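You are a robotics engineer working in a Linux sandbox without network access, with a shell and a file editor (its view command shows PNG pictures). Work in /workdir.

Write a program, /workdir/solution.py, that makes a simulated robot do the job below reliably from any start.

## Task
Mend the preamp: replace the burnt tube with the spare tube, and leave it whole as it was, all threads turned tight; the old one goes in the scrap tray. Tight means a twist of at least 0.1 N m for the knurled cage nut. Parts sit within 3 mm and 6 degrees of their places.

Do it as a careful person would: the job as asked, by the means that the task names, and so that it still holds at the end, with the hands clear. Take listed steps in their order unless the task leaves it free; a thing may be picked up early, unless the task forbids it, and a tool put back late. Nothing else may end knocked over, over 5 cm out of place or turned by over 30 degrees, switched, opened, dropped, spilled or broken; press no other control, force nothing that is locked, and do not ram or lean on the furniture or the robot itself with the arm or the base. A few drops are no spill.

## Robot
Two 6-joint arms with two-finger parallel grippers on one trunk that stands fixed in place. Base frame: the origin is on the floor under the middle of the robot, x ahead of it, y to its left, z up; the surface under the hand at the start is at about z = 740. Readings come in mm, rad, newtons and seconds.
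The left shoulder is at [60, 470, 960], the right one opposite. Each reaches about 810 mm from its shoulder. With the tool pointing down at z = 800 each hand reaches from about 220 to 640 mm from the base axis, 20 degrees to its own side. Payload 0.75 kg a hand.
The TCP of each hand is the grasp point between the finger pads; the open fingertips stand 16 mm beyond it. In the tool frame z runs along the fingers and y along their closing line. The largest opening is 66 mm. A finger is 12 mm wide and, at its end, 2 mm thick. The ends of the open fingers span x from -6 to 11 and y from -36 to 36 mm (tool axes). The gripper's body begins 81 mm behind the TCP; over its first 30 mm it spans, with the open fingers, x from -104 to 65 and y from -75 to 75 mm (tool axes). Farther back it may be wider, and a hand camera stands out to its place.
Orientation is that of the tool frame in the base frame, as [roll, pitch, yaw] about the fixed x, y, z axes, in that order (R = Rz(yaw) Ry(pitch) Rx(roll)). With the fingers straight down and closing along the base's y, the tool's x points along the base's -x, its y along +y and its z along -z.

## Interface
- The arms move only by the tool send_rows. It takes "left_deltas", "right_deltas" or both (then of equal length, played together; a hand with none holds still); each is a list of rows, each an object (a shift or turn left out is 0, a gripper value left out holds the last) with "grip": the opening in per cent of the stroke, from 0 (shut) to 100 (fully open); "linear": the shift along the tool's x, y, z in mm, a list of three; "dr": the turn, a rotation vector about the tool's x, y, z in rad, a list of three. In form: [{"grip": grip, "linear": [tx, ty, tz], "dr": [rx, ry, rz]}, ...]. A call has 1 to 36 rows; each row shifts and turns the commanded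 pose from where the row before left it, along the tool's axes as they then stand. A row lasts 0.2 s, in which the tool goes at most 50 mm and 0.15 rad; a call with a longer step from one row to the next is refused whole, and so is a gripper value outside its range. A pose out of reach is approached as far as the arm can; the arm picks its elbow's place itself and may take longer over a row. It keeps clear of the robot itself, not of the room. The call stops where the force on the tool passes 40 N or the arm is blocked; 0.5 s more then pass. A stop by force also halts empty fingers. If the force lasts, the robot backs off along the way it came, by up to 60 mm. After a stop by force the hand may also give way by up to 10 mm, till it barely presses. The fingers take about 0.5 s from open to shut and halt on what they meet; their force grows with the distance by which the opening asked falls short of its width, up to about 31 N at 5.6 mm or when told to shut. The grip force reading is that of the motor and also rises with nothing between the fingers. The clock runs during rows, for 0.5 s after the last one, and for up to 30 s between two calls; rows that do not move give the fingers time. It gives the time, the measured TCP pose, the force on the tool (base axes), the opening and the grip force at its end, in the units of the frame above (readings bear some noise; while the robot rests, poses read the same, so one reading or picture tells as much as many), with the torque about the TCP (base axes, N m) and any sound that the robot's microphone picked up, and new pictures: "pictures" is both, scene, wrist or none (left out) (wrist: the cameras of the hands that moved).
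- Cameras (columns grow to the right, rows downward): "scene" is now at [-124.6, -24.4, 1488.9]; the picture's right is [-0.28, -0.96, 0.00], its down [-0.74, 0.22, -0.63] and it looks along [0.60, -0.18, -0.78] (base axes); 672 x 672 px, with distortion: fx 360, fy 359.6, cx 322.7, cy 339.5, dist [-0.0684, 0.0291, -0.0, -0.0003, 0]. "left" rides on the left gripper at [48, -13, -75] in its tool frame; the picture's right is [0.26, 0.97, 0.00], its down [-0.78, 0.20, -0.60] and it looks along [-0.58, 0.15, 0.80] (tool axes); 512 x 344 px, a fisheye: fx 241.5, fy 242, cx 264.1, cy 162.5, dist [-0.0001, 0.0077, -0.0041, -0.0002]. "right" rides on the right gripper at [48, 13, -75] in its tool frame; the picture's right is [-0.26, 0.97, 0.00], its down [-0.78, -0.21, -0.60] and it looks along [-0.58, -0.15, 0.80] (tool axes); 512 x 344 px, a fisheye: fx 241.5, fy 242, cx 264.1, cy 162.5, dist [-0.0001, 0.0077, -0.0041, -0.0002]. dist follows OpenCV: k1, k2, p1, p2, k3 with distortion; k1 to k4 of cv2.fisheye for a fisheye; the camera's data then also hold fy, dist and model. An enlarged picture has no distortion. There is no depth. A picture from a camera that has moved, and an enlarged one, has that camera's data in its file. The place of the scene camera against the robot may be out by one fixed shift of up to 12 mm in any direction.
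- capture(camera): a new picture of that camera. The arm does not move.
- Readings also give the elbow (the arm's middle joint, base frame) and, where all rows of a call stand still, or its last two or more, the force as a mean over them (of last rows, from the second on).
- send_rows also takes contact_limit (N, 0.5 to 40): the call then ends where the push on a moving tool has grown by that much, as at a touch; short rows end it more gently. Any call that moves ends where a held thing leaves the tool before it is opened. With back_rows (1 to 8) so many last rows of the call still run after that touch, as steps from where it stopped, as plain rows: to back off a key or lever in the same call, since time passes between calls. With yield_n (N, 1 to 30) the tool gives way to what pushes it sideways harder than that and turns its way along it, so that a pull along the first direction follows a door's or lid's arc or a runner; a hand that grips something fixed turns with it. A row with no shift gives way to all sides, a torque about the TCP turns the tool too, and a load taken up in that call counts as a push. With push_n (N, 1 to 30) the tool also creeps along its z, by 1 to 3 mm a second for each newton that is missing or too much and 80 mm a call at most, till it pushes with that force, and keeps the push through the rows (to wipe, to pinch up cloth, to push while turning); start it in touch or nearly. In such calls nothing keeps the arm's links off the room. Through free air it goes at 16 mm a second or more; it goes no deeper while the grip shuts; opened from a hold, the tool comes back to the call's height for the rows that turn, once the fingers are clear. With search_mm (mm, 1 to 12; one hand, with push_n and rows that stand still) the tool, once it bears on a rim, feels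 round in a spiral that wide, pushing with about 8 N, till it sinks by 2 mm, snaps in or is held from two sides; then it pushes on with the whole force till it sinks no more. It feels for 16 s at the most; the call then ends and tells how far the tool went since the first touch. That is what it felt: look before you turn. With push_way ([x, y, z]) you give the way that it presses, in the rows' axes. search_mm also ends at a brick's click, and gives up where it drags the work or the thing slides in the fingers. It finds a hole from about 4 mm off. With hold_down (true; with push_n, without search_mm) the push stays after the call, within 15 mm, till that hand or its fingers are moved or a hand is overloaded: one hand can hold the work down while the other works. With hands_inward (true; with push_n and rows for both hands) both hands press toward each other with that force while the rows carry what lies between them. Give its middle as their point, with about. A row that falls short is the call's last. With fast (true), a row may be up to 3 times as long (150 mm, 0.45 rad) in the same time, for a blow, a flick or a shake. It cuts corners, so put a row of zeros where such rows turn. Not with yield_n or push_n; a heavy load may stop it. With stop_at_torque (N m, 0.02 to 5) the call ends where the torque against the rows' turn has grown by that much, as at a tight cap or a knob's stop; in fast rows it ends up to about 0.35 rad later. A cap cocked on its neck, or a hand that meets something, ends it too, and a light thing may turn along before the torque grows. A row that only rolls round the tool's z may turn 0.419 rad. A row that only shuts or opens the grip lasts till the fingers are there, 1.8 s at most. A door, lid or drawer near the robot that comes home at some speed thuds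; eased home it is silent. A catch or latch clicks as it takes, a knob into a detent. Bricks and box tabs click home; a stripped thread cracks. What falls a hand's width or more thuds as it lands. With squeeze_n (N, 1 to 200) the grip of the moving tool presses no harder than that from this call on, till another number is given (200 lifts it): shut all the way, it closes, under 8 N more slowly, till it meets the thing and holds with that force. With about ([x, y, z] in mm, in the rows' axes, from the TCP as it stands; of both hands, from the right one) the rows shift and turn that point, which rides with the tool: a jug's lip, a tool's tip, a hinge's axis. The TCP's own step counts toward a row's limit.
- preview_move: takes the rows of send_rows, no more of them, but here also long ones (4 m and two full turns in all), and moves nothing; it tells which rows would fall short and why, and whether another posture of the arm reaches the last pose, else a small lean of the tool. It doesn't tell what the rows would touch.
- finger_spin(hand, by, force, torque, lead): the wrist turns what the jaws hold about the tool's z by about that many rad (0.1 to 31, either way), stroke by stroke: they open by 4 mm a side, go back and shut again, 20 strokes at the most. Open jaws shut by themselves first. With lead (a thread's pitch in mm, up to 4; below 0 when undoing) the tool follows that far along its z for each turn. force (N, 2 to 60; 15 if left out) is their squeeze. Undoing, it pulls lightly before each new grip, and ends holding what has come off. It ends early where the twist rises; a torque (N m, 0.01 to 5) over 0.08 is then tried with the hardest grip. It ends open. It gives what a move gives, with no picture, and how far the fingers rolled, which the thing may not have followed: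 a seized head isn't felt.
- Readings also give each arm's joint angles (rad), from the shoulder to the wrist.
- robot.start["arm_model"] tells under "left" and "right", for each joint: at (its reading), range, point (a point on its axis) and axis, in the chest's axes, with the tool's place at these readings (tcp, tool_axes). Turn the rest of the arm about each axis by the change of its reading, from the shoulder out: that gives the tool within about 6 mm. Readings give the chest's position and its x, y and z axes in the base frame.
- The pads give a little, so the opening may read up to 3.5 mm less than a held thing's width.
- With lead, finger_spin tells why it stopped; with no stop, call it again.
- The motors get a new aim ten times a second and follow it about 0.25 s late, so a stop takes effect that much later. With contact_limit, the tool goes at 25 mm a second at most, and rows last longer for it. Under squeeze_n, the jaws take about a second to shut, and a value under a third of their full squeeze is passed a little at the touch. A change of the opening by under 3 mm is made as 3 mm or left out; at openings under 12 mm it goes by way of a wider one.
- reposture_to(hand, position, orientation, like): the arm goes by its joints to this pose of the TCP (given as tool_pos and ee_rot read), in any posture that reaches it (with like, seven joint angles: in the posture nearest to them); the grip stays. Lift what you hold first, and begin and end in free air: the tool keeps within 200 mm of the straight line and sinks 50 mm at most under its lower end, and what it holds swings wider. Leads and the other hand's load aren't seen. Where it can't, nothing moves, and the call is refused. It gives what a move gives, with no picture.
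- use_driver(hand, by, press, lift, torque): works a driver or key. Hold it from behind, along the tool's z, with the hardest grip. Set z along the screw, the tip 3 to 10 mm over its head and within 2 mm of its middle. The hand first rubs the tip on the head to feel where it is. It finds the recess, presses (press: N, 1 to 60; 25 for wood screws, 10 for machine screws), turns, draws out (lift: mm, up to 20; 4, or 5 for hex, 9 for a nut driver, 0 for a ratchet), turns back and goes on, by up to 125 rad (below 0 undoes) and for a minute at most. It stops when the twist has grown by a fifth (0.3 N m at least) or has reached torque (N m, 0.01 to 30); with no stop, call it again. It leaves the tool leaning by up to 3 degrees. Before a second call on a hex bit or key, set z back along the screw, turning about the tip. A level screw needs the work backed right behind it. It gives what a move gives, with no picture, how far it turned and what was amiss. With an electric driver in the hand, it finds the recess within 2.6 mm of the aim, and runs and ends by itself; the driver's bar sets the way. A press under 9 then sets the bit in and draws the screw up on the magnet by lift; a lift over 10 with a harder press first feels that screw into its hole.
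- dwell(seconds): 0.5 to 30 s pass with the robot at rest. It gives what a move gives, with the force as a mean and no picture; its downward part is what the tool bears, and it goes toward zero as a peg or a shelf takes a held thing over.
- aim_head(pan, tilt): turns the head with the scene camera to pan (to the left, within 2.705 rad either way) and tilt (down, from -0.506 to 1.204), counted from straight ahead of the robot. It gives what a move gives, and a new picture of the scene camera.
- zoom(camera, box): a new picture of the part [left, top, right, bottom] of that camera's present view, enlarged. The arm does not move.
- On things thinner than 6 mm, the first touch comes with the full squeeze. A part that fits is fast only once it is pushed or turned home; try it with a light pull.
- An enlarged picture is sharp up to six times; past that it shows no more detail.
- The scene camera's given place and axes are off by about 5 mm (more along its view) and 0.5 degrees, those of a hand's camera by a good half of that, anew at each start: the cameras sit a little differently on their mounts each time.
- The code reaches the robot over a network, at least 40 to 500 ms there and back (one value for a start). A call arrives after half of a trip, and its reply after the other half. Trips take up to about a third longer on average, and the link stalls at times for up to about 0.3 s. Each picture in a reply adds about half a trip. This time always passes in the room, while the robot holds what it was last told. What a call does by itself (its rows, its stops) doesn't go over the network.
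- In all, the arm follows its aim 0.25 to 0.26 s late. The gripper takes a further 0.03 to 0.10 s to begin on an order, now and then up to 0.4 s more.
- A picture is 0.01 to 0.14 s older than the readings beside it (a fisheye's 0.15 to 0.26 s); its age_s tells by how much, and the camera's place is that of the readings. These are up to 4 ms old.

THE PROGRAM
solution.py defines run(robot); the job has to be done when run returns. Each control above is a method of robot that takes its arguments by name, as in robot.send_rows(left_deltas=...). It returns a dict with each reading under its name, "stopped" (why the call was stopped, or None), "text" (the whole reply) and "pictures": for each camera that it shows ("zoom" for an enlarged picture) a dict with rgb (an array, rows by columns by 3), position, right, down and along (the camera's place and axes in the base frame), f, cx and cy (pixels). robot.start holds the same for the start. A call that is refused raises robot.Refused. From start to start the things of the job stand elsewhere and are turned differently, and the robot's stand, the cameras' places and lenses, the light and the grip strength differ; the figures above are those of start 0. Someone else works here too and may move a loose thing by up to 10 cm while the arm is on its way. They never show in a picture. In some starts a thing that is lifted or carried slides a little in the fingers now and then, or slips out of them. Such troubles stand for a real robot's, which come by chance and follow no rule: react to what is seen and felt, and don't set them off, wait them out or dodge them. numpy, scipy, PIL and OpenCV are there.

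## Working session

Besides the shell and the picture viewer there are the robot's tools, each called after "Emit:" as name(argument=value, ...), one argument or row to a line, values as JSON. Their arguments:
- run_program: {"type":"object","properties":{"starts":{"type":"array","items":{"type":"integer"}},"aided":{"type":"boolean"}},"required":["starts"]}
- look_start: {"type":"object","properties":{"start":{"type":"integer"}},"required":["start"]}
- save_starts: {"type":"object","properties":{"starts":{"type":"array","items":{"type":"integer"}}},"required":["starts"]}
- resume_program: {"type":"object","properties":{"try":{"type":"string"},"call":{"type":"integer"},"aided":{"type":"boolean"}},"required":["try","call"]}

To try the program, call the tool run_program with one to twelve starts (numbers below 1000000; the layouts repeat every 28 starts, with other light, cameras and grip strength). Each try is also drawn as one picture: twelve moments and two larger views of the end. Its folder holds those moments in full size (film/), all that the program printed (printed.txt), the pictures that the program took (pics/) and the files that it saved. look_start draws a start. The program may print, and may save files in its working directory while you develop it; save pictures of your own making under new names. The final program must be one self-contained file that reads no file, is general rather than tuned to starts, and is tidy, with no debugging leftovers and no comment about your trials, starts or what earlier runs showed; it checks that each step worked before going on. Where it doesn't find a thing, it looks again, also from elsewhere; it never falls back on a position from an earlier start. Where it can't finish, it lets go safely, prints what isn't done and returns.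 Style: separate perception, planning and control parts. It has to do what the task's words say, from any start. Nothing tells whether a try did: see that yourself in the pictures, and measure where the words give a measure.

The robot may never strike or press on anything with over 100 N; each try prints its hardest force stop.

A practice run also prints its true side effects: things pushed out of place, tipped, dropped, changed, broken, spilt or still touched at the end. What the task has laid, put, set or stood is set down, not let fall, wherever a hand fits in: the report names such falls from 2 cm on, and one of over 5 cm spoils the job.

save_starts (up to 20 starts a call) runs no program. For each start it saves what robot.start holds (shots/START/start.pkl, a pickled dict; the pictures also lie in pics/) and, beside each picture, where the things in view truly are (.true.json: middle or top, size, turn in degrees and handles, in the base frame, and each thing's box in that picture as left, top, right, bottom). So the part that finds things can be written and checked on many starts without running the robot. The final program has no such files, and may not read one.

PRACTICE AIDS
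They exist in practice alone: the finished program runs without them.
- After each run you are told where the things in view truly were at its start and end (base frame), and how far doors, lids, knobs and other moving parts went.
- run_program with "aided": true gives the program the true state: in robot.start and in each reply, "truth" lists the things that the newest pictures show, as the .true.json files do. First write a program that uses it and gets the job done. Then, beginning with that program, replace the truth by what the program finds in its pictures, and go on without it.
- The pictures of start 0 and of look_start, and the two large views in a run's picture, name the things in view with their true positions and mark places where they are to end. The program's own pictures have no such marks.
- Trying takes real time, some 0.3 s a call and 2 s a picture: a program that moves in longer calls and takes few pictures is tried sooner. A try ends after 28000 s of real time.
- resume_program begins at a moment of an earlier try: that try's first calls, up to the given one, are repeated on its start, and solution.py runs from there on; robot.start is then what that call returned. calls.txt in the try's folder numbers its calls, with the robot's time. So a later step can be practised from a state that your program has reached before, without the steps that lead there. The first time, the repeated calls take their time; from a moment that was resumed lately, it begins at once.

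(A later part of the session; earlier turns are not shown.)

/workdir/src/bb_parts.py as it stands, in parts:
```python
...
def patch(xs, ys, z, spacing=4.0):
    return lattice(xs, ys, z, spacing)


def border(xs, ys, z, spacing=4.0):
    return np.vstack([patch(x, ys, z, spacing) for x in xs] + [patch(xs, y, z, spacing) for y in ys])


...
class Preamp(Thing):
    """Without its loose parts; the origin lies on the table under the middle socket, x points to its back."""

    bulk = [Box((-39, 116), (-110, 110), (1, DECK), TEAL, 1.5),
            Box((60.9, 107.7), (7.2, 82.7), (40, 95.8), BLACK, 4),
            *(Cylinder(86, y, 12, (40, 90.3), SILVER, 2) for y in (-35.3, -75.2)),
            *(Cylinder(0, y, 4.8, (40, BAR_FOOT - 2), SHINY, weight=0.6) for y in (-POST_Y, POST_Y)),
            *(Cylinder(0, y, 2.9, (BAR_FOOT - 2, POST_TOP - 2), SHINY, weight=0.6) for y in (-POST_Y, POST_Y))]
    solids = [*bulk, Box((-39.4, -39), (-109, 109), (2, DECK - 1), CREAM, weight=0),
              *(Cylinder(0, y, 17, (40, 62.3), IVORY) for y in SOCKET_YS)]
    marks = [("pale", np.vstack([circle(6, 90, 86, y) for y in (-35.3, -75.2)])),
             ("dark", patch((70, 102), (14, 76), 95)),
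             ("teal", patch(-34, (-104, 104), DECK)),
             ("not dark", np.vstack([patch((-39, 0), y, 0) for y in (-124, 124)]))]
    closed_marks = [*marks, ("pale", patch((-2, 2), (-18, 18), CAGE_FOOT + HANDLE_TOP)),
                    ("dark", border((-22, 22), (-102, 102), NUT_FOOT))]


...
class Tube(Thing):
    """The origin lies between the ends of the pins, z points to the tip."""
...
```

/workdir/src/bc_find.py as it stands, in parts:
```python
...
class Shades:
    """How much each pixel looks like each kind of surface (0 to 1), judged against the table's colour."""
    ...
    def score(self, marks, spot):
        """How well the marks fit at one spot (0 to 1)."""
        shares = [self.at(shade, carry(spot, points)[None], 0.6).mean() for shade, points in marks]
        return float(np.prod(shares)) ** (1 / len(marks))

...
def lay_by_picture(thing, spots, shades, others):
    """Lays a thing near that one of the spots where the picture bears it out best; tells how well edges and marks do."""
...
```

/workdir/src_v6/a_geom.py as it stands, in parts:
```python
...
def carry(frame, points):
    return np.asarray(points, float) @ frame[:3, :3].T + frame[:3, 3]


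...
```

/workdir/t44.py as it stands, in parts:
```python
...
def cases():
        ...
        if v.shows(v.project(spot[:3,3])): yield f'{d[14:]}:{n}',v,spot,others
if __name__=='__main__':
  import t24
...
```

```bash
cd /workdir; cat > t45.py <<'E'
from dev import *
import t44
M={'base':("dark", patch((-24, -14), (-11, 11), 14, 2.5)),
   'anode':("dim", patch((-6, 14), (-4, 4), 14, 2.5)),
   'dome':("dim", patch((20, 29), (-5, 5), 16, 2.5)),
   'side':("not dark", np.vstack([patch((-2, 14), y, 14) for y in (-14, 14)])),
   'wood':("wood", border((-50, 48), (-26, 26), 8)),
   'pins':("not dim", patch((-66, -50), (-6, 6), 14,2.5)),
   'pinw':("wood", patch((-66, -50), (-6, 6), 14,2.5))}
print(list(M))
for tag,v,spot,others in t44.cases():
    sh=Shades(v); row=[]
    for m in (np.eye(4),*Tube.reversals):
        row.append(' '.join(f'{100*sh.at(s,carry(spot@m,p)[None],0.6).mean():3.0f}' for s,p in M.values()))
    print(f'{tag:8}',' | '.join(row))
E
python t45.py
```

```text
['base', 'anode', 'dome', 'side', 'wood', 'pins', 'pinw']
0:60      81  88  67  89  89 100 100 |  52  98 100  94  90 100 100 |  81  51   0 100  72  24  45
0:264     74  74  36 100  65   0   0 |  33  63 100  85  68  68  68 |  76 100 100  61  43  48  60
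0:267     91  91  40  91  60  74  90 |  44  87 100  62  61  68  68 |  94  21  49  31  36  41  60
11:257    63  96  47  97  87  75 100 |  26  98 100  98  87  93  93 |  66  52  58 100  73  40  71
11:260    50 100  52  96  77  41 100 |  30 100 100  98  75  88  88 |  52  72  91 100  48  35  60
2:13      59  97  84  78 100 100 100 |  68  98 100  65 100 100 100 |  58  48   0  93  93   3  34
2:281     45  76  63  97  82  82  86 |  30  80  93  98  81  60  60 |  43  77  70 100  84  33  74
2:284     55  74  62  87  86   0  24 |  31  75  92  97  86  39  93 |  55  94 100  69  67  32  60
35:14     67 100  55  85 100 100 100 |  51 100 100  71 100 100 100 |  66  41   0  96  94  27  51
35:249    55  91  46  89  84  73  82 |  18  86  86 100  83  60  60 |  55  98   0  65  89  34  74
35:252    51  86  38 100  77  45  64 |  31  81  89 100  79  45  75 |  52 100   0  92  80  41  56
37:16     60  70  84  93 100 100 100 |  33  72 100  94 100 100 100 |  63  42   2 100  83  16  70
37:266    70  55  62  97  81  24  38 |  37  62  93  95  81  60  60 |  72 100  78  72  86  41  58
37:269    45  49  71 100  90   1   5 |  40  35  99 100  90  94  96 |  47  94  86  68  72  29  45
38:13     73  98  79  99 100  93 100 |  76  97 100  94 100 100 100 |  72  84   0  96  95   0  10
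38:268    67  65  26 100  84  75  79 |  28  75  90 100  83  60  61 |  63 100   0 100  96  59  69
38:271    42  58  15 100  86   0   8 |  28  46  98 100  89  89 100 |  43  92  86  65  79  62  66
39:270    78  97  35  96  93  72 100 |  38  95 100  97  94  82  82 |  76  40  64 100  76  44  72
39:273    63  91  33  98  83  45 100 |  24  99 100  99  82  82  82 |  63  71  90 100  64  49  67
40:13     65  92  98  82 100 100 100 |  47  97 100  89 100 100 100 |  62  39   0 100  93  10  33
40:260    94 100  90  84  87 100 100 |  59 100  95  76  88 100 100 |  95   9   0 100  74  15  46
40:263    89 100  88  79  83 100 100 |  65 100 100  80  81  83  83 |  91  24   0 100  72  11  34
41:93     92  80  44  99 100  98 100 |  56  84  96  99 100 100 100 |  90  51   0  97  94  29  55
41:318    64  92  57 100  80  80  89 |  46  96  91 100  79  60  60 |  61  95   0  99  93  34  51
41:321    67  92  45  72  85   2   3 |  37  96  98  96  85  50  79 |  68  94  78  57  73  39  54
8:13      71 100  61  94 100 100 100 |  36  99 100  87 100 100 100 |  71  33   0 100  92  25  39
8:265     57  92  34  96  86  99  99 |  29 100 100 100  81  59  65 |  58  70   0 100  86  44  64
8:268     67  91  33 100  75  79  87 |  37 100  97 100  76  75  95 |  69  93   0 100  70  48  56
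68:14     66  91  95  82 100 100 100 |  39  96 100  81 100 100 100 |  65  39   0 100  92  15  43
69:13     43  97  83  94 100  86  98 |  72  99  98  97 100 100 100 |  41  89   0  94  95   0  25
69:342    70  87  40  99  81  64  70 |  27  97  94  98  81  60  60 |  68 100   0  77  96  48  78
69:345    48  81  45  98  87   1   5 |  29  83 100 100  85  53  88 |  49  94  74  64  76  46  66
84:60     64  95  83  95  91 100 100 |  58  98 100  92  92 100 100 |  68  45   0 100  73  16  40
84:347    75  93  69  76  75 100 100 |  53  97 100  89  73  51  62 |  72  51   4 100  60  20  41
84:350    60  97  47 100  68  89  96 |  52  99  93 100  66  37  91 |  61  79  12  99  55  41  41
85:13     80  88 100 100 100 100 100 |  44  85  99  94 100 100 100 |  78  28   0 100  93   8  29
85:251    42  88  74  99  91 100 100 |  36  87 100 100  90  91  91 |  43  49   0 100  81  22  62
85:254    45  97  70  96  84 100 100 |  35  99 100  99  82  87  87 |  49  56   0 100  76  17  46
86:46     69  96  93  73 100 100 100 |  70  98 100  59 100 100 100 |  68  48   0  97  93   2  31
87:13     64  75  48 100 100 100 100 |  29  79 100  90 100 100 100 |  64  29   0 100  94  38  63
88:13     62  95  75  99 100  93  99 |  64  96 100  86 100  75  80 |  59  78   0  94  95   4  32
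88:284    64  96  90 100  90  58 100 |  32  93  95  94  91  61  76 |  65  79  64 100  89   5  65
88:287    60  92  78 100  81  81  99 |  10 100  98  97  80  81  86 |  61  84  15 100  79  30  60
89:13     71  69  93  94 100 100 100 |  44  82 100  88 100 100 100 |  72  25   4 100  93  12  38
90:13     63  67  86  96 100 100 100 |  40  74 100  95 100 100 100 |  62  31   0 100  94  16  50
90:252    59  89  89 100  87 100 100 |  47  95 100 100  85  60  60 |  54  44   0 100  87  18  42
90:255    52  95  91 100  79  99 100 |  53  99 100 100  76  66  73 |  46  76   0  87  81  15  33
91:16     67 100  59  88 100 100 100 |  50  99  99  74 100 100 100 |  66  34   0  97  94  23  46
92:13     64 100  64  93 100 100 100 |  41  99 100  89 100 100 100 |  64  31   0 100  93  19  46
93:13     55  70  81  96 100 100 100 |  34  72 100  92 100 100 100 |  60  42   2 100  83  17  62
93:282    62  69  77 100  80  38  52 |  39  80  93 100  79  60  60 |  66 100  74  83  85  33  48
93:285    46  56  74 100  85   0   4 |  44  49  99 100  86  83  89 |  46  93  91  65  70  20  38
```

```bash
cd /workdir; cat src/c_kin.py src/cc_plan.py; cat dev.py inject.py
```

```text
# ======================================================================
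# Planning: arm kinematics
# ======================================================================

JOINTS = [0, 1, 3, 4, 5, 6]
HAND_LENGTH = 200.0
USUAL_POSTURE = np.array([0, 0.6, 1.3, 0, 1.2, 0])
ELBOW_LEAST, ELBOW_EASY = 0.70, 0.76


class Kinematics:
    """The six moving joints of one arm, in the base frame."""

    def __init__(self, model, chest):
        self.zero = np.array(model["at"])[JOINTS]
        self.limits = np.array(model["range"])[JOINTS]
        self.points = carry(chest, np.array(model["point"])[JOINTS])
        self.axes = unit(np.array(model["axis"])[JOINTS]) @ chest[:3, :3].T
        self.tool = chest @ pose(model["tcp"], from_axes(model["tool_axes"]))
        _, points, axes = self.chain(np.zeros(6))
        upper = points[2] - points[1]
        self.shoulder, self.mirror = points[1], np.where(np.abs(axes[:, 2]) > 0.5, np.sign(axes[:, 2]), 1)
        self.upper, self.crook, self.fore = norm(upper), np.arctan2(upper[0], upper[2]), norm(points[4] - points[2])

    def chain(self, joints):
        """The tool's pose, and each joint's point and axis."""
        turns = Rotation.from_rotvec(self.axes * (joints - self.zero)[:, None]).as_matrix()
        frame, points, axes = np.eye(4), [], []
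        for turn, point, axis in zip(turns, self.points, self.axes):
            points.append(carry(frame, point))
            axes.append(frame[:3, :3] @ axis)
            frame = frame @ pose(point - turn @ point, turn)
        return frame @ self.tool, np.array(points), np.array(axes)

    def forward(self, joints):
        return self.chain(joints)[0]

    def jacobian(self, joints):
        tool, points, axes = self.chain(joints)
        return np.vstack([np.cross(axes, tool[:3, 3] - points).T, axes.T])

    def postures(self, frames):
        """The joints for many tool poses at once, elbow up; a pose out of reach gets a straight elbow."""
        wrist = frames[:, :3, 3] - HAND_LENGTH * frames[:, :3, 2] - self.shoulder
        heading = np.arctan2(wrist[:, 1], wrist[:, 0])
        cosine = ((wrist ** 2).sum(1) - self.upper ** 2 - self.fore ** 2) / (2 * self.upper * self.fore)
        bend = np.arccos(np.clip(cosine, -1, 1))
        slant = np.arctan2(np.hypot(wrist[:, 0], wrist[:, 1]), wrist[:, 2])
        slant -= np.arctan2(self.fore * np.sin(bend), self.upper + self.fore * np.cos(bend))
        forearm = Rotation.from_euler("ZY", np.c_[heading, slant + bend]).as_matrix()
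        hand = forearm.transpose(0, 2, 1) @ frames[:, :3, :3]
        return self.mirror * np.c_[heading, slant - self.crook, bend + self.crook,
                                   np.arctan2(hand[:, 1, 2], hand[:, 0, 2]), np.arccos(np.clip(hand[:, 2, 2], -1, 1)),
                                   np.arctan2(hand[:, 2, 1], -hand[:, 2, 0])]

    def skeletons(self, postures):
        """The elbows, wrists and tool poses of many postures at once."""
        heading, slant, bend, *hand = (self.mirror * postures).T
        upper = Rotation.from_euler("ZY", np.c_[heading, slant + self.crook])
        forearm = Rotation.from_euler("ZY", np.c_[heading, slant + bend])
        elbows = self.shoulder + upper.apply(self.upper * Z)
        wrists = elbows + forearm.apply(self.fore * Z)
        frames = np.tile(np.eye(4), (len(postures), 1, 1))
        frames[:, :3, :3] = (forearm * Rotation.from_euler("ZYZ", np.transpose(hand))).as_matrix()
        frames[:, :3, 3] = wrists + HAND_LENGTH * frames[:, :3, 2]
        return elbows, wrists, frames

    def inverse(self, goal, guess):
        """The joints for a tool pose near the guess, or None where there are none."""
        joints = np.array(guess, float)
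        scale = np.array([1, 1, 1, 200, 200, 200.0])
        for _ in range(60):
            tool, points, axes = self.chain(joints)
            miss = twist_between(tool, goal) * scale
            if norm(miss) < 0.005:
                return joints
            slope = np.vstack([np.cross(axes, tool[:3, 3] - points).T, axes.T]) * scale[:, None]
            step = np.linalg.solve(slope.T @ slope + 4 * np.eye(6), slope.T @ miss)
            joints = joints + step * min(1.0, 0.4 / (np.abs(step).max() + 1e-9))
            joints[2] = max(joints[2], 0.03)
        return None


class ArmModel:
    """Where the tool truly is at given motor angles: a Kalman filter on the arm's errors.

    The state holds joint offsets, sag under gravity, a shift of the arm's foot, a misfit of
    the tool on the wrist, and a local rest that fades as the arm moves.
    """

    OFFSETS, SAG, FOOT, WRIST, LOCAL = slice(0, 6), slice(6, 9), slice(9, 12), slice(12, 18), slice(18, 24)
    LOCAL_SPREAD = np.array([0.8, 0.8, 0.9, 0.004, 0.004, 0.003])

    def __init__(self, kinematics):
        self.kinematics = kinematics
        self.state = np.zeros(24)
        self.state[self.SAG] = 0.002, 0.002, 0.01
        spread = np.r_[0.018, 0.015, 0.02, 0.04, 0.035, 0.04, 0.001, 0.002, 0.01, 10, 10, 2,
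                       0.5, 0.5, 0.5, 0.005, 0.005, 0.005, self.LOCAL_SPREAD]
        self.covariance = np.diag(spread ** 2)

    def _bend(self, joints, state):
        tool, points, axes = self.kinematics.chain(joints)
        weights = ((points[1] + points[2]) / 2, 8.0), ((points[2] + points[4]) / 2, 8.0), (carry(tool, -120 * Z), 9.0)
        bend = state[self.OFFSETS].copy()
        for link, joint in enumerate((1, 2, 4)):
            moment = sum((middle - points[joint]) * weight for middle, weight in weights[link:]) / 1000
            bend[joint] += state[self.SAG][link] * (axes[joint][1] * moment[0] - axes[joint][0] * moment[1])
        return bend

    def tool(self, joints, state=None):
        state = self.state if state is None else state
        frame = self.kinematics.forward(joints + self._bend(joints, state)) @ twist_pose(state[self.WRIST], 0 * Z)
        return shifted(twist_pose(state[self.LOCAL], frame[:3, 3]) @ frame, state[self.FOOT])

    def joints_for(self, goal):
        frame = shifted(goal, -self.state[self.FOOT])
        frame = twist_pose(-self.state[self.LOCAL], frame[:3, 3]) @ frame @ twist_pose(-self.state[self.WRIST], 0 * Z)
        joints = self.kinematics.inverse(frame, self.kinematics.postures(frame[None])[0])
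        return None if joints is None else joints - self._bend(joints - self.state[self.OFFSETS], self.state)

    def postures(self, frames):
        """Rough motor angles for many tool poses."""
        postures = self.kinematics.postures(shifted(frames, -self.state[self.FOOT])) - self._bend(USUAL_POSTURE, self.state)
        postures[:, 5] = wrap(postures[:, 5])
        return postures

    def skeletons(self, postures):
        elbows, wrists, frames = self.kinematics.skeletons(postures + self._bend(USUAL_POSTURE, self.state))
        foot = self.state[self.FOOT]
        return elbows + foot, wrists + foot, shifted(frames, foot)

    def span(self, elbow):
        """Where the shoulder is, and how far the wrist is from it at this reading of the elbow."""
        points = self.kinematics.chain(np.array([0, 0, elbow + self.state[2], 0, 0, 0]))[1]
        return points[1] + self.state[self.FOOT] + self.state[self.LOCAL][:3], norm(points[4] - points[1])

    def moved(self, distance):
        keep = np.exp(-distance / 120.0)
        self.state[self.LOCAL] *= keep
        self.covariance[self.LOCAL, :] *= keep
        self.covariance[:, self.LOCAL] *= keep
        self.covariance[self.LOCAL, self.LOCAL] += np.diag(self.LOCAL_SPREAD ** 2) * (1 - keep ** 2)

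    def doubt(self, joints, pivot):
        """How the state moves the hand about pivot, and the covariance of that motion."""
        back = np.linalg.inv(self.tool(joints))
        columns = []
        for nudge in np.eye(24) * 1e-5:
            motion = self.tool(joints, self.state + nudge) @ back
            columns.append(np.r_[carry(motion, pivot) - pivot, rotvec(motion[:3, :3])] / 1e-5)
        slope = np.array(columns).T
        return slope, slope @ self.covariance @ slope.T

    def learn(self, slope, doubt, twist, covariance):
        gain = self.covariance @ slope.T @ np.linalg.inv(doubt)
        self.state += gain @ twist
        self.covariance -= gain @ (doubt - covariance) @ gain.T



# ======================================================================
# Planning: clearance, grasps, places and routes
# ======================================================================

PAD = np.array([2.5, 0, 8.0])


def balls(points, radius):
    return np.c_[points, np.full(len(points), radius)]


HAND_BALLS = np.vstack([
    balls(lattice((-20, 12), (-68, 68), (-84, -96), 14), 13),
    balls(lattice((28, 56), (-17, 17), (-80, -85), 14), 13),
    balls(lattice((-94, -74), (-17, 17), -102, 14), 14),
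    balls(lattice((-110, -40), (-17, 17), (-118, -132), 18), 15),
    balls(lattice(0, 0, (-135, -200), 22), 48)])


def finger_balls(opening):
    """Points on both fingers, for the clearance test."""
    sections = [(15, -1.1, 8.4, 2.4), (7, -4, 10, 6), (-2, -7, 11.7, 10), (-12, -11, 13.6, 14.7), (-24, -15, 16, 20),
                (-38, -21, 29, 28), (-50, -28, 29, 29), (-68, -28, 22, 29)]
    points = [lattice((low, high), side * (opening / 2 + np.array([0, outer])), z, 12)
              for side in (-1, 1) for z, low, high, outer in sections]
    return balls(np.vstack(points), 1.5)


def clearances(arm, postures, spheres, obstacles):
    """The least gap between the obstacles and the arm with these spheres on its tool, for each posture."""
    elbows, wrists, frames = arm.model.skeletons(postures)
    parts = np.linspace(0.1, 1, 7)[None, :, None]
    points = np.concatenate([spheres[:, :3] @ frames[:, :3, :3].transpose(0, 2, 1) + frames[:, None, :3, 3],
                             wrists[:, None] + parts * (elbows - wrists)[:, None]], 1)
    radii = np.r_[spheres[:, 3], np.full(parts.size, 42.0)]
    gaps = points[..., 2] - radii - TABLE + 4
    for thing in obstacles:
        local = carry(inv(thing.frame), points)
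        near = thing.extent.distance(local) - radii < 60
        if near.any():
            closest = np.min([solid.distance(local[near]) for solid in thing.bulk], axis=0)
            gaps[near] = np.minimum(gaps[near], closest - np.broadcast_to(radii, near.shape)[near])
    return gaps.min(1)


def crowding(arm, low, high, opening, obstacles):
    """How near the open hand comes to things between each pair of postures; infinite where it would touch."""
    postures = np.vstack([low, (low + high) / 2])
    tips, body = (clearances(arm, postures, spheres, obstacles).reshape(2, -1).min(0)
                  for spheres in (finger_balls(opening), HAND_BALLS))
    return np.where(np.minimum(tips, body) < 0, np.inf, 2 * ramp(tips, 5, 0) + 2 * ramp(body, 20, 0))


def strain(arm, postures):
    """How awkward each posture is; infinite where the arm cannot work in it."""
    limits = arm.kinematics.limits
    room = np.minimum(postures - limits[:, 0], limits[:, 1] - postures)
    cost = 1.5 * ramp(postures[:, 2], 1.15, ELBOW_EASY) ** 2 + ramp(room, 0.5, 0.1).sum(1)
    cost += 0.25 * postures[:, 3] ** 2 + 0.02 * postures[:, 5] ** 2 + 2 * ramp(postures[:, 4], 0.7, 0.3) ** 2
    cost += 2 * ramp(postures[:, 2], 2.1, 2.7)
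    usable = (postures[:, 2] > ELBOW_EASY) & (room.min(1) > 0.12) & (postures[:, 4] > 0.3) & (np.abs(postures[:, 3]) < 2.2)
    return np.where(usable, cost, np.inf)


class Options:
    """Poses that a thing could be taken from or put in, each with a cost.

    rise is the straight way over them; fitting asks for a grasp with which a part can be fitted to the preamp.
    """

    def __init__(self, frames, costs=0.0, rise=45.0, fitting=False):
        self.frames = np.array(frames).reshape(-1, 4, 4)
        self.costs, self.rise, self.fitting = np.broadcast_to(costs, len(self.frames)), rise, fitting

    def __add__(self, other):
        return Options(np.vstack([self.frames, other.frames]), np.r_[self.costs, other.costs])

    def strains(self, arm, grasp):
        """The arm's postures at the poses and over them with this grasp, and how awkward each pair is."""
        low, high = (arm.model.postures(shifted(self.frames @ grasp, Z * height)) for height in (1.5, self.rise))
        return low, high, np.where(np.abs(low - high).max(1) > 1.5, np.inf, np.maximum(strain(arm, low), strain(arm, high)))

    def best(self, arm, grasp, opening, obstacles, limit=np.inf):
        """The least cost at which the arm serves one of the poses with this grasp, and that pose."""
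        if not len(self.frames):
            return np.inf, None
        low, high, costs = self.strains(arm, grasp)
        costs = costs + self.costs
        order, best = np.argsort(costs), (limit, None)
        for first in range(0, min(len(order), 400), 16):
            batch = order[first:first + 16]
            batch = batch[costs[batch] < best[0]]
            if not len(batch):
                break
            totals = costs[batch] + crowding(arm, low[batch], high[batch], opening, obstacles)
            if totals.min() < best[0]:
                best = totals.min(), self.frames[batch[totals.argmin()]]
        return (np.inf, None) if best[1] is None else best


def pad_grasp(height, yaw, pitch, short=0.0):
    """A tool pose in a thing's frame with the pads on its upright axis."""
    return upright(Z * height, yaw, pitch) @ pose(-PAD - Z * short)


def grasps_of(thing, fitting):
    """Tool poses in the thing's frame, each with a cost; those that are not for fitting serve to get at it anywhere."""
    if isinstance(thing, Tube):
        return [(pad_grasp(height, 0, pitch * DEG, short), (abs(pitch) / 70) ** 2 + short / 2)
                for pitch in range(-100, 101, 10) for height, short in ((53, 0), (46, 0), (46, 3))]
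    if isinstance(thing, Nut):
        leaning = [(pad_grasp(7, 0, side * pitch * DEG, short), 2 + pitch / 60 + short)
                   for pitch in (15, 30, 45, 60, 72) for side in (-1, 1) for short in (2.5, 4)]
        return [(upright(Z * 16, 0) @ pose(-0.5 * X), 0.0), *([] if fitting else leaning)]
    top = CAGE_TOP + 9.5 if isinstance(thing, Cage) else 10.0 if thing.on_edge else 9.0
    face = pose(thing.centre, rot(Y * np.pi / 2)) if thing.on_edge else np.eye(4)
    alongs = (0,) if fitting or isinstance(thing, Cage) else (0, -45, 45, -85, 85)
    return [(pose(Y * along) @ face @ pad_grasp(top, yaw * DEG, pitch * DEG), ((pitch - 18) / 25) ** 2 + abs(along) / 12)
            for along in alongs for yaw in (-90, 90) for pitch in (-20, -10, 0, 10, 20, 30, 40)]


def spun(frame, turns):
    return [frame @ flat(0 * Z, turn) for turn in turns]


def likenesses(thing, frame, rise=45.0, fitting=False):
    """The poses in which the thing is just as it is at frame; a round one is best taken where the fingers close level."""
    if isinstance(thing, (Bar, Cage)):
        return Options([frame], 0.0, rise, fitting)
    frames = spun(frame, np.arctan2(frame[2, 1], frame[2, 0]) + angles(32))
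    if isinstance(thing, Nut) and frame[2, 2] < 0.5 and not thing.wrong_way_up:
        frames += [each @ thing.turned(Y * np.pi) for each in frames]
    slopes = np.abs(np.array(frames)[:, 2, 1])
    return Options(np.array(frames)[slopes < 0.45], 6 * slopes[slopes < 0.45], rise, fitting)


def tray_places(tray):
    """The tube in the tray, lying or with its tip still raised."""
    frames, costs = [], []
    for tilt in np.array([2, 12, 22, 32]) * DEG:
        lowest = max(9 * np.cos(tilt), 14.5 * np.cos(tilt) - 11.5 * np.sin(tilt))
        lying = pose((-38.5, 0, TRAY_FLOOR + lowest), rot(Y * (np.pi / 2 - tilt)))
        for turn in np.array([0, -15, 15, -30, 30]) * DEG:
            for yaw in (turn, turn + np.pi):
                frames += spun(tray.frame @ flat(0 * Z, yaw) @ lying, (0, np.pi))
                costs += [8 * tilt ** 2 + 2 * turn ** 2] * 2
    return Options(frames, costs)


def parking_places(thing, free, others, near):
    """Spots on the bare table, the better the more room they leave round the other things."""
    spots = lattice((230, 620), (-400, 760), TABLE, 30)
    spots = spots[free.distance(spots) > 30]
    outline = carry(thing.rest, thing.surface)
    height = outline[:, 2].max()
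    outline = outline[ConvexHull(outline[:, :2]).vertices] * [1, 1, 0]
    outline = np.vstack([outline + part * (np.roll(outline, 1, 0) - outline) for part in (0, 0.25, 0.5, 0.75)])
    frames, costs = [], []
    for yaw in angles(12):
        points = spots[:, None] + carry(flat(8 * Z, yaw), outline)
        room = free.distance(points).min(1)
        cost = 6 * ramp(room, 55, 15) ** 2 + np.linalg.norm(spots[:, :2] - near[:2], axis=1) / 400
        for other in others:
            gap = other.extent.distance(carry(inv(other.frame), points)).min(1)
            cost += 4 * ramp(gap, other.berth + 1.4 * height, 20) ** 2
            room = np.minimum(room, gap - 10)
        for spot, spot_cost in zip(spots[room > 15], cost[room > 15]):
            variants = spun(flat(spot, yaw) @ thing.rest, (0, np.pi) if isinstance(thing, Tube) else (0,))
            frames += variants
            costs += [spot_cost] * len(variants)
    return Options(frames, costs)


def tilted(thing, places, tilts):
    """A spread of the places with the thing let go at each of the tilts, from which it drops onto its nearest face."""
    chosen = np.argsort(places.costs)[:2400]
    chosen, options = chosen[::len(chosen) // 1200 + 1], Options([])
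    for tilt in tilts:
        frames = places.frames[chosen] @ thing.turned(Y * tilt)
        frames[:, 2, 3] = TABLE - (frames[:, 2, :3] @ thing.surface.T).min(1)
        options += Options(frames, places.costs[chosen] + 3 + 6 * np.sin(tilt) ** 2 * (abs(tilt) < 1))
    return options


def mount_poses(hand, free, obstacles):
    """Tool poses at which the hand's camera sees its fingertips against bare table, the best first."""
    poses = np.array([upright(point, yaw, 25 * DEG) for point in lattice((260, 520), (-360, 560), TABLE + 130, 40)
                      for yaw in angles(8)])
    postures = hand.model.postures(poses)
    eyes = np.array([carry(frame, hand.mount[:3, 3]) for frame in poses])
    sights = poses[:, :3, 3] + 10 * poses[:, :3, 2] - eyes
    room = free.distance(eyes + sights * (TABLE - eyes[:, 2:]) / sights[:, 2:])
    costs = strain(hand, postures) + 6 * ramp(room, 130, 30) + np.abs(postures - hand.joints).sum(1) / 6
    order = np.argsort(costs)[:60]
    gaps = clearances(hand, postures[order], np.vstack([HAND_BALLS, finger_balls(66)]), obstacles)
    return poses[order[(gaps > 55) & np.isfinite(costs[order])]]


def lookout(hands, point, obstacles):
    """The hand and the tool pose from which its camera best sees round a point, or None."""
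    best = (np.inf, None)
    turns = np.array([upright(0 * Z, yaw, pitch * DEG) for yaw in angles(8) for pitch in (-25, 0, 25)])
    for hand in hands:
        poses = shifted(turns, point) @ pose(-hand.mount[:3, 3] - 320 * unit((-0.25, 0, 1)))
        postures = hand.model.postures(poses)
        slant = 1 + poses[:, 2, :3] @ unit((-0.25, 0, 1))
        costs = strain(hand, postures) + 12 * slant + np.abs(postures - hand.joints).sum(1) / 12
        costs[clearances(hand, postures, np.vstack([HAND_BALLS, finger_balls(66)]), obstacles) < 35] = np.inf
        if costs.min() < best[0]:
            best = costs.min(), (hand, poses[costs.argmin()])
    return best[1]


class Carry:
    """One pick and place: the thing is taken as if turned by turn, with the tool at grasp in that frame."""

    def __init__(self, cost, hand, turn, grasp, goal):
        self.cost, self.hand, self.turn, self.grasp, self.goal = cost, hand, turn, grasp, goal


def plan_carry(hands, thing, goals, obstacles):
    """The cheapest way to take the thing and put it at one of the goals, or None."""
    best, starts = None, likenesses(thing, thing.frame, thing.rise if thing.bearer else 45.0)
    for hand in hands:
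        for grasp, cost in grasps_of(thing, goals.fitting):
            limit = (best.cost if best else np.inf) - cost
            taking, start = starts.best(hand, grasp, thing.opening, obstacles, limit)
            if start is not None:
                putting, goal = goals.best(hand, grasp, thing.opening, obstacles, limit - taking)
                if goal is not None:
                    best = Carry(cost + taking + putting, hand, inv(thing.frame) @ start, grasp, goal)
    return best


def relay_places(hands, thing, places, goals, obstacles):
    """The places, each dearer by what it costs to carry the thing on from there to one of the goals."""
    onward = np.full(len(places.frames), np.inf)
    for hand, (grasp, cost) in itertools.product(hands, grasps_of(thing, goals.fitting)):
        cost += goals.best(hand, grasp, thing.opening, obstacles)[0]
        if np.isfinite(cost):
            low, high, costs = places.strains(hand, grasp)
            costs += cost + 6 * ramp(-(places.frames @ grasp)[:, 2, 2], 0.75, 0.55)
            chosen = np.argsort(places.costs + 2 * costs)[:60]
            chosen = chosen[costs[chosen] < onward[chosen]]
            if len(chosen):
                costs[chosen] += crowding(hand, low[chosen], high[chosen], thing.opening, obstacles)
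                onward[chosen] = np.minimum(onward[chosen], costs[chosen])
    if isinstance(thing, Tube):
        onward = np.repeat(onward.reshape(-1, 2).min(1), 2)
    usable = np.isfinite(onward)
    return Options(places.frames[usable], (places.costs + 2 * onward)[usable])


def turning_places(hands, nut, places, obstacles):
    """Places for a nut on its side, from which it can be taken by its other face and laid flat."""
    level = places.frames[:, 2, 2] > 0.99
    places = Options(places.frames[level], places.costs[level])
    sides = tilted(nut, places, (-np.pi / 2, np.pi / 2))
    sides = relay_places(hands, nut, sides, places + tilted(nut, places, nut.topples), obstacles)
    return tilted(nut, sides, (np.pi - 0.2, np.pi, np.pi + 0.2))


def plan_route(arm, goal, obstacles, pace):
    """Postures that take the tool straight up, across in joint space, and straight down to goal."""
    spheres = np.vstack([HAND_BALLS, finger_balls(arm.opening)])
    if arm.held:
        spheres = np.vstack([spheres, balls(carry(arm.held.place, arm.held.surface), 0)])
    end = arm.solve(goal)
    if end is None:
        raise Setback(f"the {arm.side} hand cannot reach {goal[:3, 3].round()}")
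    legs = []
    for posture in (arm.joints, end):
        frame, ladder = arm.model.tool(posture), {0: [posture]}
        for height in (45, 100, 170, 250):
            try:
                ladder[height] = [posture, *arm.line([shifted(frame, Z * height)], min(pace, 22), posture)]
            except Setback:
                break
        legs.append(ladder)
    best = (-np.inf, None)
    for up, down in sorted(itertools.product(*legs), key=sum):
        across = arm.arc(legs[0][up][-1], legs[1][down][-1], pace)
        gap = clearances(arm, np.array([legs[0][up][-1], *across]), spheres, obstacles).min()
        if gap > best[0] + 2:
            best = gap, legs[0][up][1:] + across + legs[1][down][-2::-1]
        if gap > 22:
            break
    if best[0] < 2:
        raise Setback(f"the {arm.side} hand has no free way to {goal[:3, 3].round()}")
    return best[1]
import copy, glob, json, pickle, os, sys
for f in sorted(glob.glob('/workdir/src/*.py')):
    exec(compile(open(f).read(), f, 'exec'))
np.set_printoptions(precision=2,suppress=True,linewidth=170)
def load(png):
    d=json.load(open(png[:-4]+'.json')); d['rgb']=cv2.imread(png)[:,:,::-1].copy(); return View(d)
def overlay(view,bodies,others=(),scale=2,backdrop=None,img=None,col=(0,255,0)):
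    im=cv2.resize(view.rgb,None,fx=scale,fy=scale,interpolation=cv2.INTER_CUBIC) if img is None else img
    p=visible_edges(view,bodies,others)[0]
    for u in view.project(p):
        cv2.circle(im,tuple(np.round(((u+.5)*scale-.5)*16).astype(int)),14,col,-1,cv2.LINE_AA,4)
    return im
def save(im,name='m'): cv2.imwrite(f'/workdir/pics/{name}.png',im[:,:,::-1])
def grid(ims,cols):
    h=max(i.shape[0] for i in ims);w=max(i.shape[1] for i in ims);rows=-(-len(ims)//cols)
    M=np.zeros((h*rows,w*cols,3),np.uint8)
    for k,i in enumerate(ims): M[k//cols*h:k//cols*h+i.shape[0],k%cols*w:k%cols*w+i.shape[1]]=i
    return M
def label(im,t):
    cv2.putText(im,t,(4,14),cv2.FONT_HERSHEY_SIMPLEX,.5,(0,0,0),3,cv2.LINE_AA);cv2.putText(im,t,(4,14),cv2.FONT_HERSHEY_SIMPLEX,.5,(255,255,0),1,cv2.LINE_AA); return im
from devrun import *
def injecting(robot,chance,table_chance):
    """Lets things slip 30-48 mm into a lift, each at most once from the preamp and once from the table."""
    rng=np.random.default_rng(int(abs(robot.start['left_tool_pos'][0])*1000+abs(robot.start['right_tool_pos'][1])*77)); done=set()
    def slip(hand,thing,z0):
        h=rng.uniform(30,48); hand.glide(shifted(hand.frame,Z*(z0+h-thing.middle[2])),pace=8)
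        hand.held=None; thing.lose(fallen=True); hand.grip(thing.width+rng.uniform(4,7),rest=3); hand.grip(0)
        print('INJECTED',thing.name,round(h)); raise Setback(f'the {thing.name} has been dropped on purpose')
    take,unscrew=Worker.take,Worker.unscrew
    def take2(w,thing,plan):
        key=(thing.name,thing.bearer is None); z0=thing.middle[2]; new=key not in done; done.add(key)
        if not (new and rng.random()<(table_chance if key[1] else chance)): return take(w,thing,plan)
        rise=thing.rise; thing.rise=28.0
        try: take(w,thing,plan)
        finally: thing.rise=rise
        slip(plan.hand,thing,z0)
    def unscrew2(w,nut):
        key=(nut.name,False); new=key not in done; done.add(key); unscrew(w,nut)
        if new and rng.random()<chance: slip(nut.bearer,nut,TABLE+NUT_FOOT+6+4)
    Worker.take,Worker.unscrew=take2,unscrew2
```

```bash
cd /workdir; cat > t46.py <<'E'
from dev import *
import t44
from multiprocessing import Pool
base=Tube.marks
variants={'old':base,'long':[base[0],("dim", patch((-6, 27), (-4, 4), 14, 2.5)),*base[2:]]}
def one(c):
    tag,v,spot,others=c; hand=int(tag.split(':')[1])>150
    sh=Shades(v,[others[-1]] if hand else []); row=[]
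    t=Tube('t'); rv=Tube.reversals; t.reversals=(); res=[]
    for m in (np.eye(4),*rv):
        s,_=lay_by_picture(t,[spot@m],sh,others); res.append((s,t.spot.copy()))
    out=f'{tag:8}'+' '.join(f'{s:.2f}' for s,_ in res)
    for name,marks in variants.items():
        sc=[sh.score(marks,sp) for _,sp in res]; m=[s*c*c for (s,_),c in zip(res,sc)]
        out+=f' | {name} '+' '.join(f'{c:.2f}' for c in sc)+f' r {m[1]/m[0]:.2f} {m[2]/m[0]:.2f}'
    return out
if __name__=='__main__':
    print(*Pool(2).map(one,list(t44.cases())),sep='\n')
E
time python t46.py
```

```text
0:60    0.56 0.33 0.57 | old 0.87 0.67 0.72 r 0.35 0.71 | long 0.87 0.64 0.64 r 0.31 0.55
0:264   0.37 0.29 0.49 | old 0.73 0.49 0.61 r 0.36 0.91 | long 0.71 0.49 0.61 r 0.37 0.97
0:267   0.44 0.32 0.44 | old 0.70 0.54 0.57 r 0.43 0.67 | long 0.64 0.55 0.57 r 0.51 0.78
11:257  0.50 0.23 0.57 | old 0.85 0.74 0.71 r 0.36 0.80 | long 0.82 0.75 0.68 r 0.39 0.78
11:260  0.38 0.28 0.55 | old 0.82 0.77 0.66 r 0.63 0.94 | long 0.79 0.76 0.67 r 0.69 1.04
2:13    0.67 0.46 0.44 | old 0.81 0.79 0.71 r 0.65 0.50 | long 0.81 0.79 0.63 r 0.65 0.40
2:281   0.63 0.34 0.59 | old 0.76 0.71 0.77 r 0.48 0.96 | long 0.77 0.72 0.70 r 0.47 0.78
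2:284   0.56 0.38 0.55 | old 0.72 0.61 0.71 r 0.49 0.95 | long 0.71 0.61 0.71 r 0.51 0.99
35:14   0.55 0.40 0.40 | old 0.87 0.72 0.70 r 0.50 0.48 | long 0.84 0.72 0.62 r 0.53 0.40
35:249  0.62 0.28 0.57 | old 0.75 0.67 0.75 r 0.35 0.93 | long 0.73 0.68 0.67 r 0.40 0.78
35:252  0.68 0.38 0.50 | old 0.76 0.68 0.79 r 0.45 0.81 | long 0.73 0.69 0.73 r 0.50 0.74
37:16   0.59 0.44 0.61 | old 0.79 0.60 0.67 r 0.44 0.75 | long 0.80 0.61 0.60 r 0.42 0.57
37:266  0.70 0.38 0.60 | old 0.75 0.63 0.82 r 0.38 1.00 | long 0.78 0.64 0.79 r 0.37 0.87
37:269  0.72 0.47 0.51 | old 0.66 0.64 0.68 r 0.61 0.77 | long 0.70 0.66 0.69 r 0.58 0.69
38:13   0.77 0.35 0.55 | old 0.92 0.81 0.86 r 0.35 0.63 | long 0.92 0.81 0.76 r 0.35 0.50
38:268  0.72 0.32 0.60 | old 0.80 0.70 0.85 r 0.34 0.94 | long 0.77 0.70 0.76 r 0.37 0.81
38:271  0.76 0.42 0.51 | old 0.67 0.61 0.70 r 0.47 0.73 | long 0.64 0.62 0.70 r 0.51 0.79
39:270  0.39 0.22 0.55 | old 0.91 0.76 0.72 r 0.38 0.87 | long 0.85 0.76 0.70 r 0.44 0.93
39:273  0.33 0.22 0.54 | old 0.88 0.82 0.73 r 0.56 1.09 | long 0.84 0.82 0.71 r 0.61 1.13
40:13   0.65 0.47 0.49 | old 0.83 0.73 0.68 r 0.55 0.50 | long 0.84 0.73 0.60 r 0.54 0.39
40:260  0.57 0.20 0.52 | old 0.90 0.75 0.67 r 0.24 0.49 | long 0.90 0.75 0.59 r 0.24 0.39
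40:263  0.41 0.25 0.45 | old 0.88 0.77 0.72 r 0.48 0.74 | long 0.87 0.77 0.64 r 0.48 0.60
41:93   0.50 0.33 0.23 | old 0.92 0.76 0.76 r 0.45 0.31 | long 0.92 0.75 0.67 r 0.44 0.25
41:318  0.71 0.38 0.58 | old 0.83 0.78 0.83 r 0.46 0.82 | long 0.80 0.78 0.75 r 0.50 0.72
41:321  0.67 0.43 0.38 | old 0.79 0.78 0.79 r 0.62 0.56 | long 0.75 0.78 0.79 r 0.70 0.63
8:13    0.61 0.42 0.45 | old 0.93 0.63 0.71 r 0.31 0.42 | long 0.91 0.63 0.64 r 0.33 0.36
8:265   0.62 0.35 0.58 | old 0.81 0.71 0.73 r 0.43 0.76 | long 0.77 0.70 0.65 r 0.47 0.67
8:268   0.66 0.47 0.32 | old 0.81 0.76 0.71 r 0.62 0.36 | long 0.79 0.76 0.63 r 0.66 0.31
68:14   0.65 0.46 0.52 | old 0.84 0.72 0.68 r 0.52 0.52 | long 0.84 0.72 0.60 r 0.52 0.41
69:13   0.76 0.38 0.57 | old 0.80 0.81 0.76 r 0.51 0.66 | long 0.81 0.81 0.67 r 0.50 0.52
69:342  0.71 0.38 0.60 | old 0.83 0.75 0.81 r 0.44 0.80 | long 0.80 0.75 0.72 r 0.48 0.69
69:345  0.70 0.48 0.42 | old 0.77 0.69 0.67 r 0.55 0.46 | long 0.74 0.70 0.68 r 0.60 0.51
84:60   0.64 0.35 0.55 | old 0.81 0.68 0.69 r 0.38 0.62 | long 0.82 0.68 0.61 r 0.37 0.48
84:347  0.59 0.30 0.58 | old 0.79 0.79 0.65 r 0.51 0.66 | long 0.79 0.80 0.58 r 0.53 0.54
84:350  0.65 0.41 0.56 | old 0.77 0.77 0.71 r 0.62 0.73 | long 0.72 0.76 0.64 r 0.69 0.67
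85:13   0.57 0.48 0.46 | old 0.92 0.71 0.66 r 0.50 0.42 | long 0.92 0.71 0.59 r 0.50 0.33
85:251  0.67 0.24 0.51 | old 0.81 0.81 0.68 r 0.35 0.54 | long 0.80 0.82 0.60 r 0.36 0.43
85:254  0.66 0.32 0.54 | old 0.76 0.77 0.65 r 0.49 0.60 | long 0.76 0.78 0.58 r 0.50 0.48
86:46   0.69 0.45 0.49 | old 0.83 0.74 0.73 r 0.53 0.55 | long 0.83 0.74 0.65 r 0.52 0.44
87:13   0.73 0.32 0.37 | old 0.83 0.60 0.68 r 0.23 0.33 | long 0.82 0.60 0.62 r 0.24 0.28
88:13   0.80 0.42 0.59 | old 0.86 0.86 0.79 r 0.53 0.62 | long 0.86 0.86 0.70 r 0.52 0.49
88:284  0.78 0.31 0.44 | old 0.85 0.65 0.84 r 0.23 0.55 | long 0.86 0.65 0.81 r 0.23 0.50
88:287  0.77 0.28 0.41 | old 0.81 0.78 0.81 r 0.33 0.53 | long 0.78 0.77 0.73 r 0.35 0.47
89:13   0.57 0.39 0.42 | old 0.82 0.68 0.67 r 0.47 0.48 | long 0.86 0.68 0.60 r 0.43 0.35
90:13   0.57 0.34 0.45 | old 0.79 0.67 0.68 r 0.44 0.59 | long 0.82 0.69 0.60 r 0.42 0.43
90:252  0.43 0.26 0.58 | old 0.82 0.78 0.71 r 0.54 1.00 | long 0.81 0.77 0.63 r 0.55 0.81
90:255  0.46 0.30 0.51 | old 0.78 0.78 0.79 r 0.67 1.13 | long 0.78 0.79 0.70 r 0.67 0.90
91:16   0.51 0.34 0.42 | old 0.85 0.73 0.69 r 0.48 0.54 | long 0.83 0.72 0.62 r 0.50 0.46
92:13   0.67 0.36 0.43 | old 0.92 0.68 0.69 r 0.30 0.37 | long 0.90 0.68 0.62 r 0.30 0.30
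93:13   0.58 0.37 0.60 | old 0.78 0.60 0.65 r 0.38 0.72 | long 0.79 0.61 0.58 r 0.37 0.56
93:282  0.69 0.37 0.63 | old 0.75 0.66 0.80 r 0.42 1.04 | long 0.78 0.68 0.77 r 0.41 0.89
93:285  0.67 0.45 0.49 | old 0.67 0.57 0.68 r 0.49 0.74 | long 0.70 0.58 0.68 r 0.46 0.68
real	0m12.465s
user	0m22.226s
sys	0m0.701s
```

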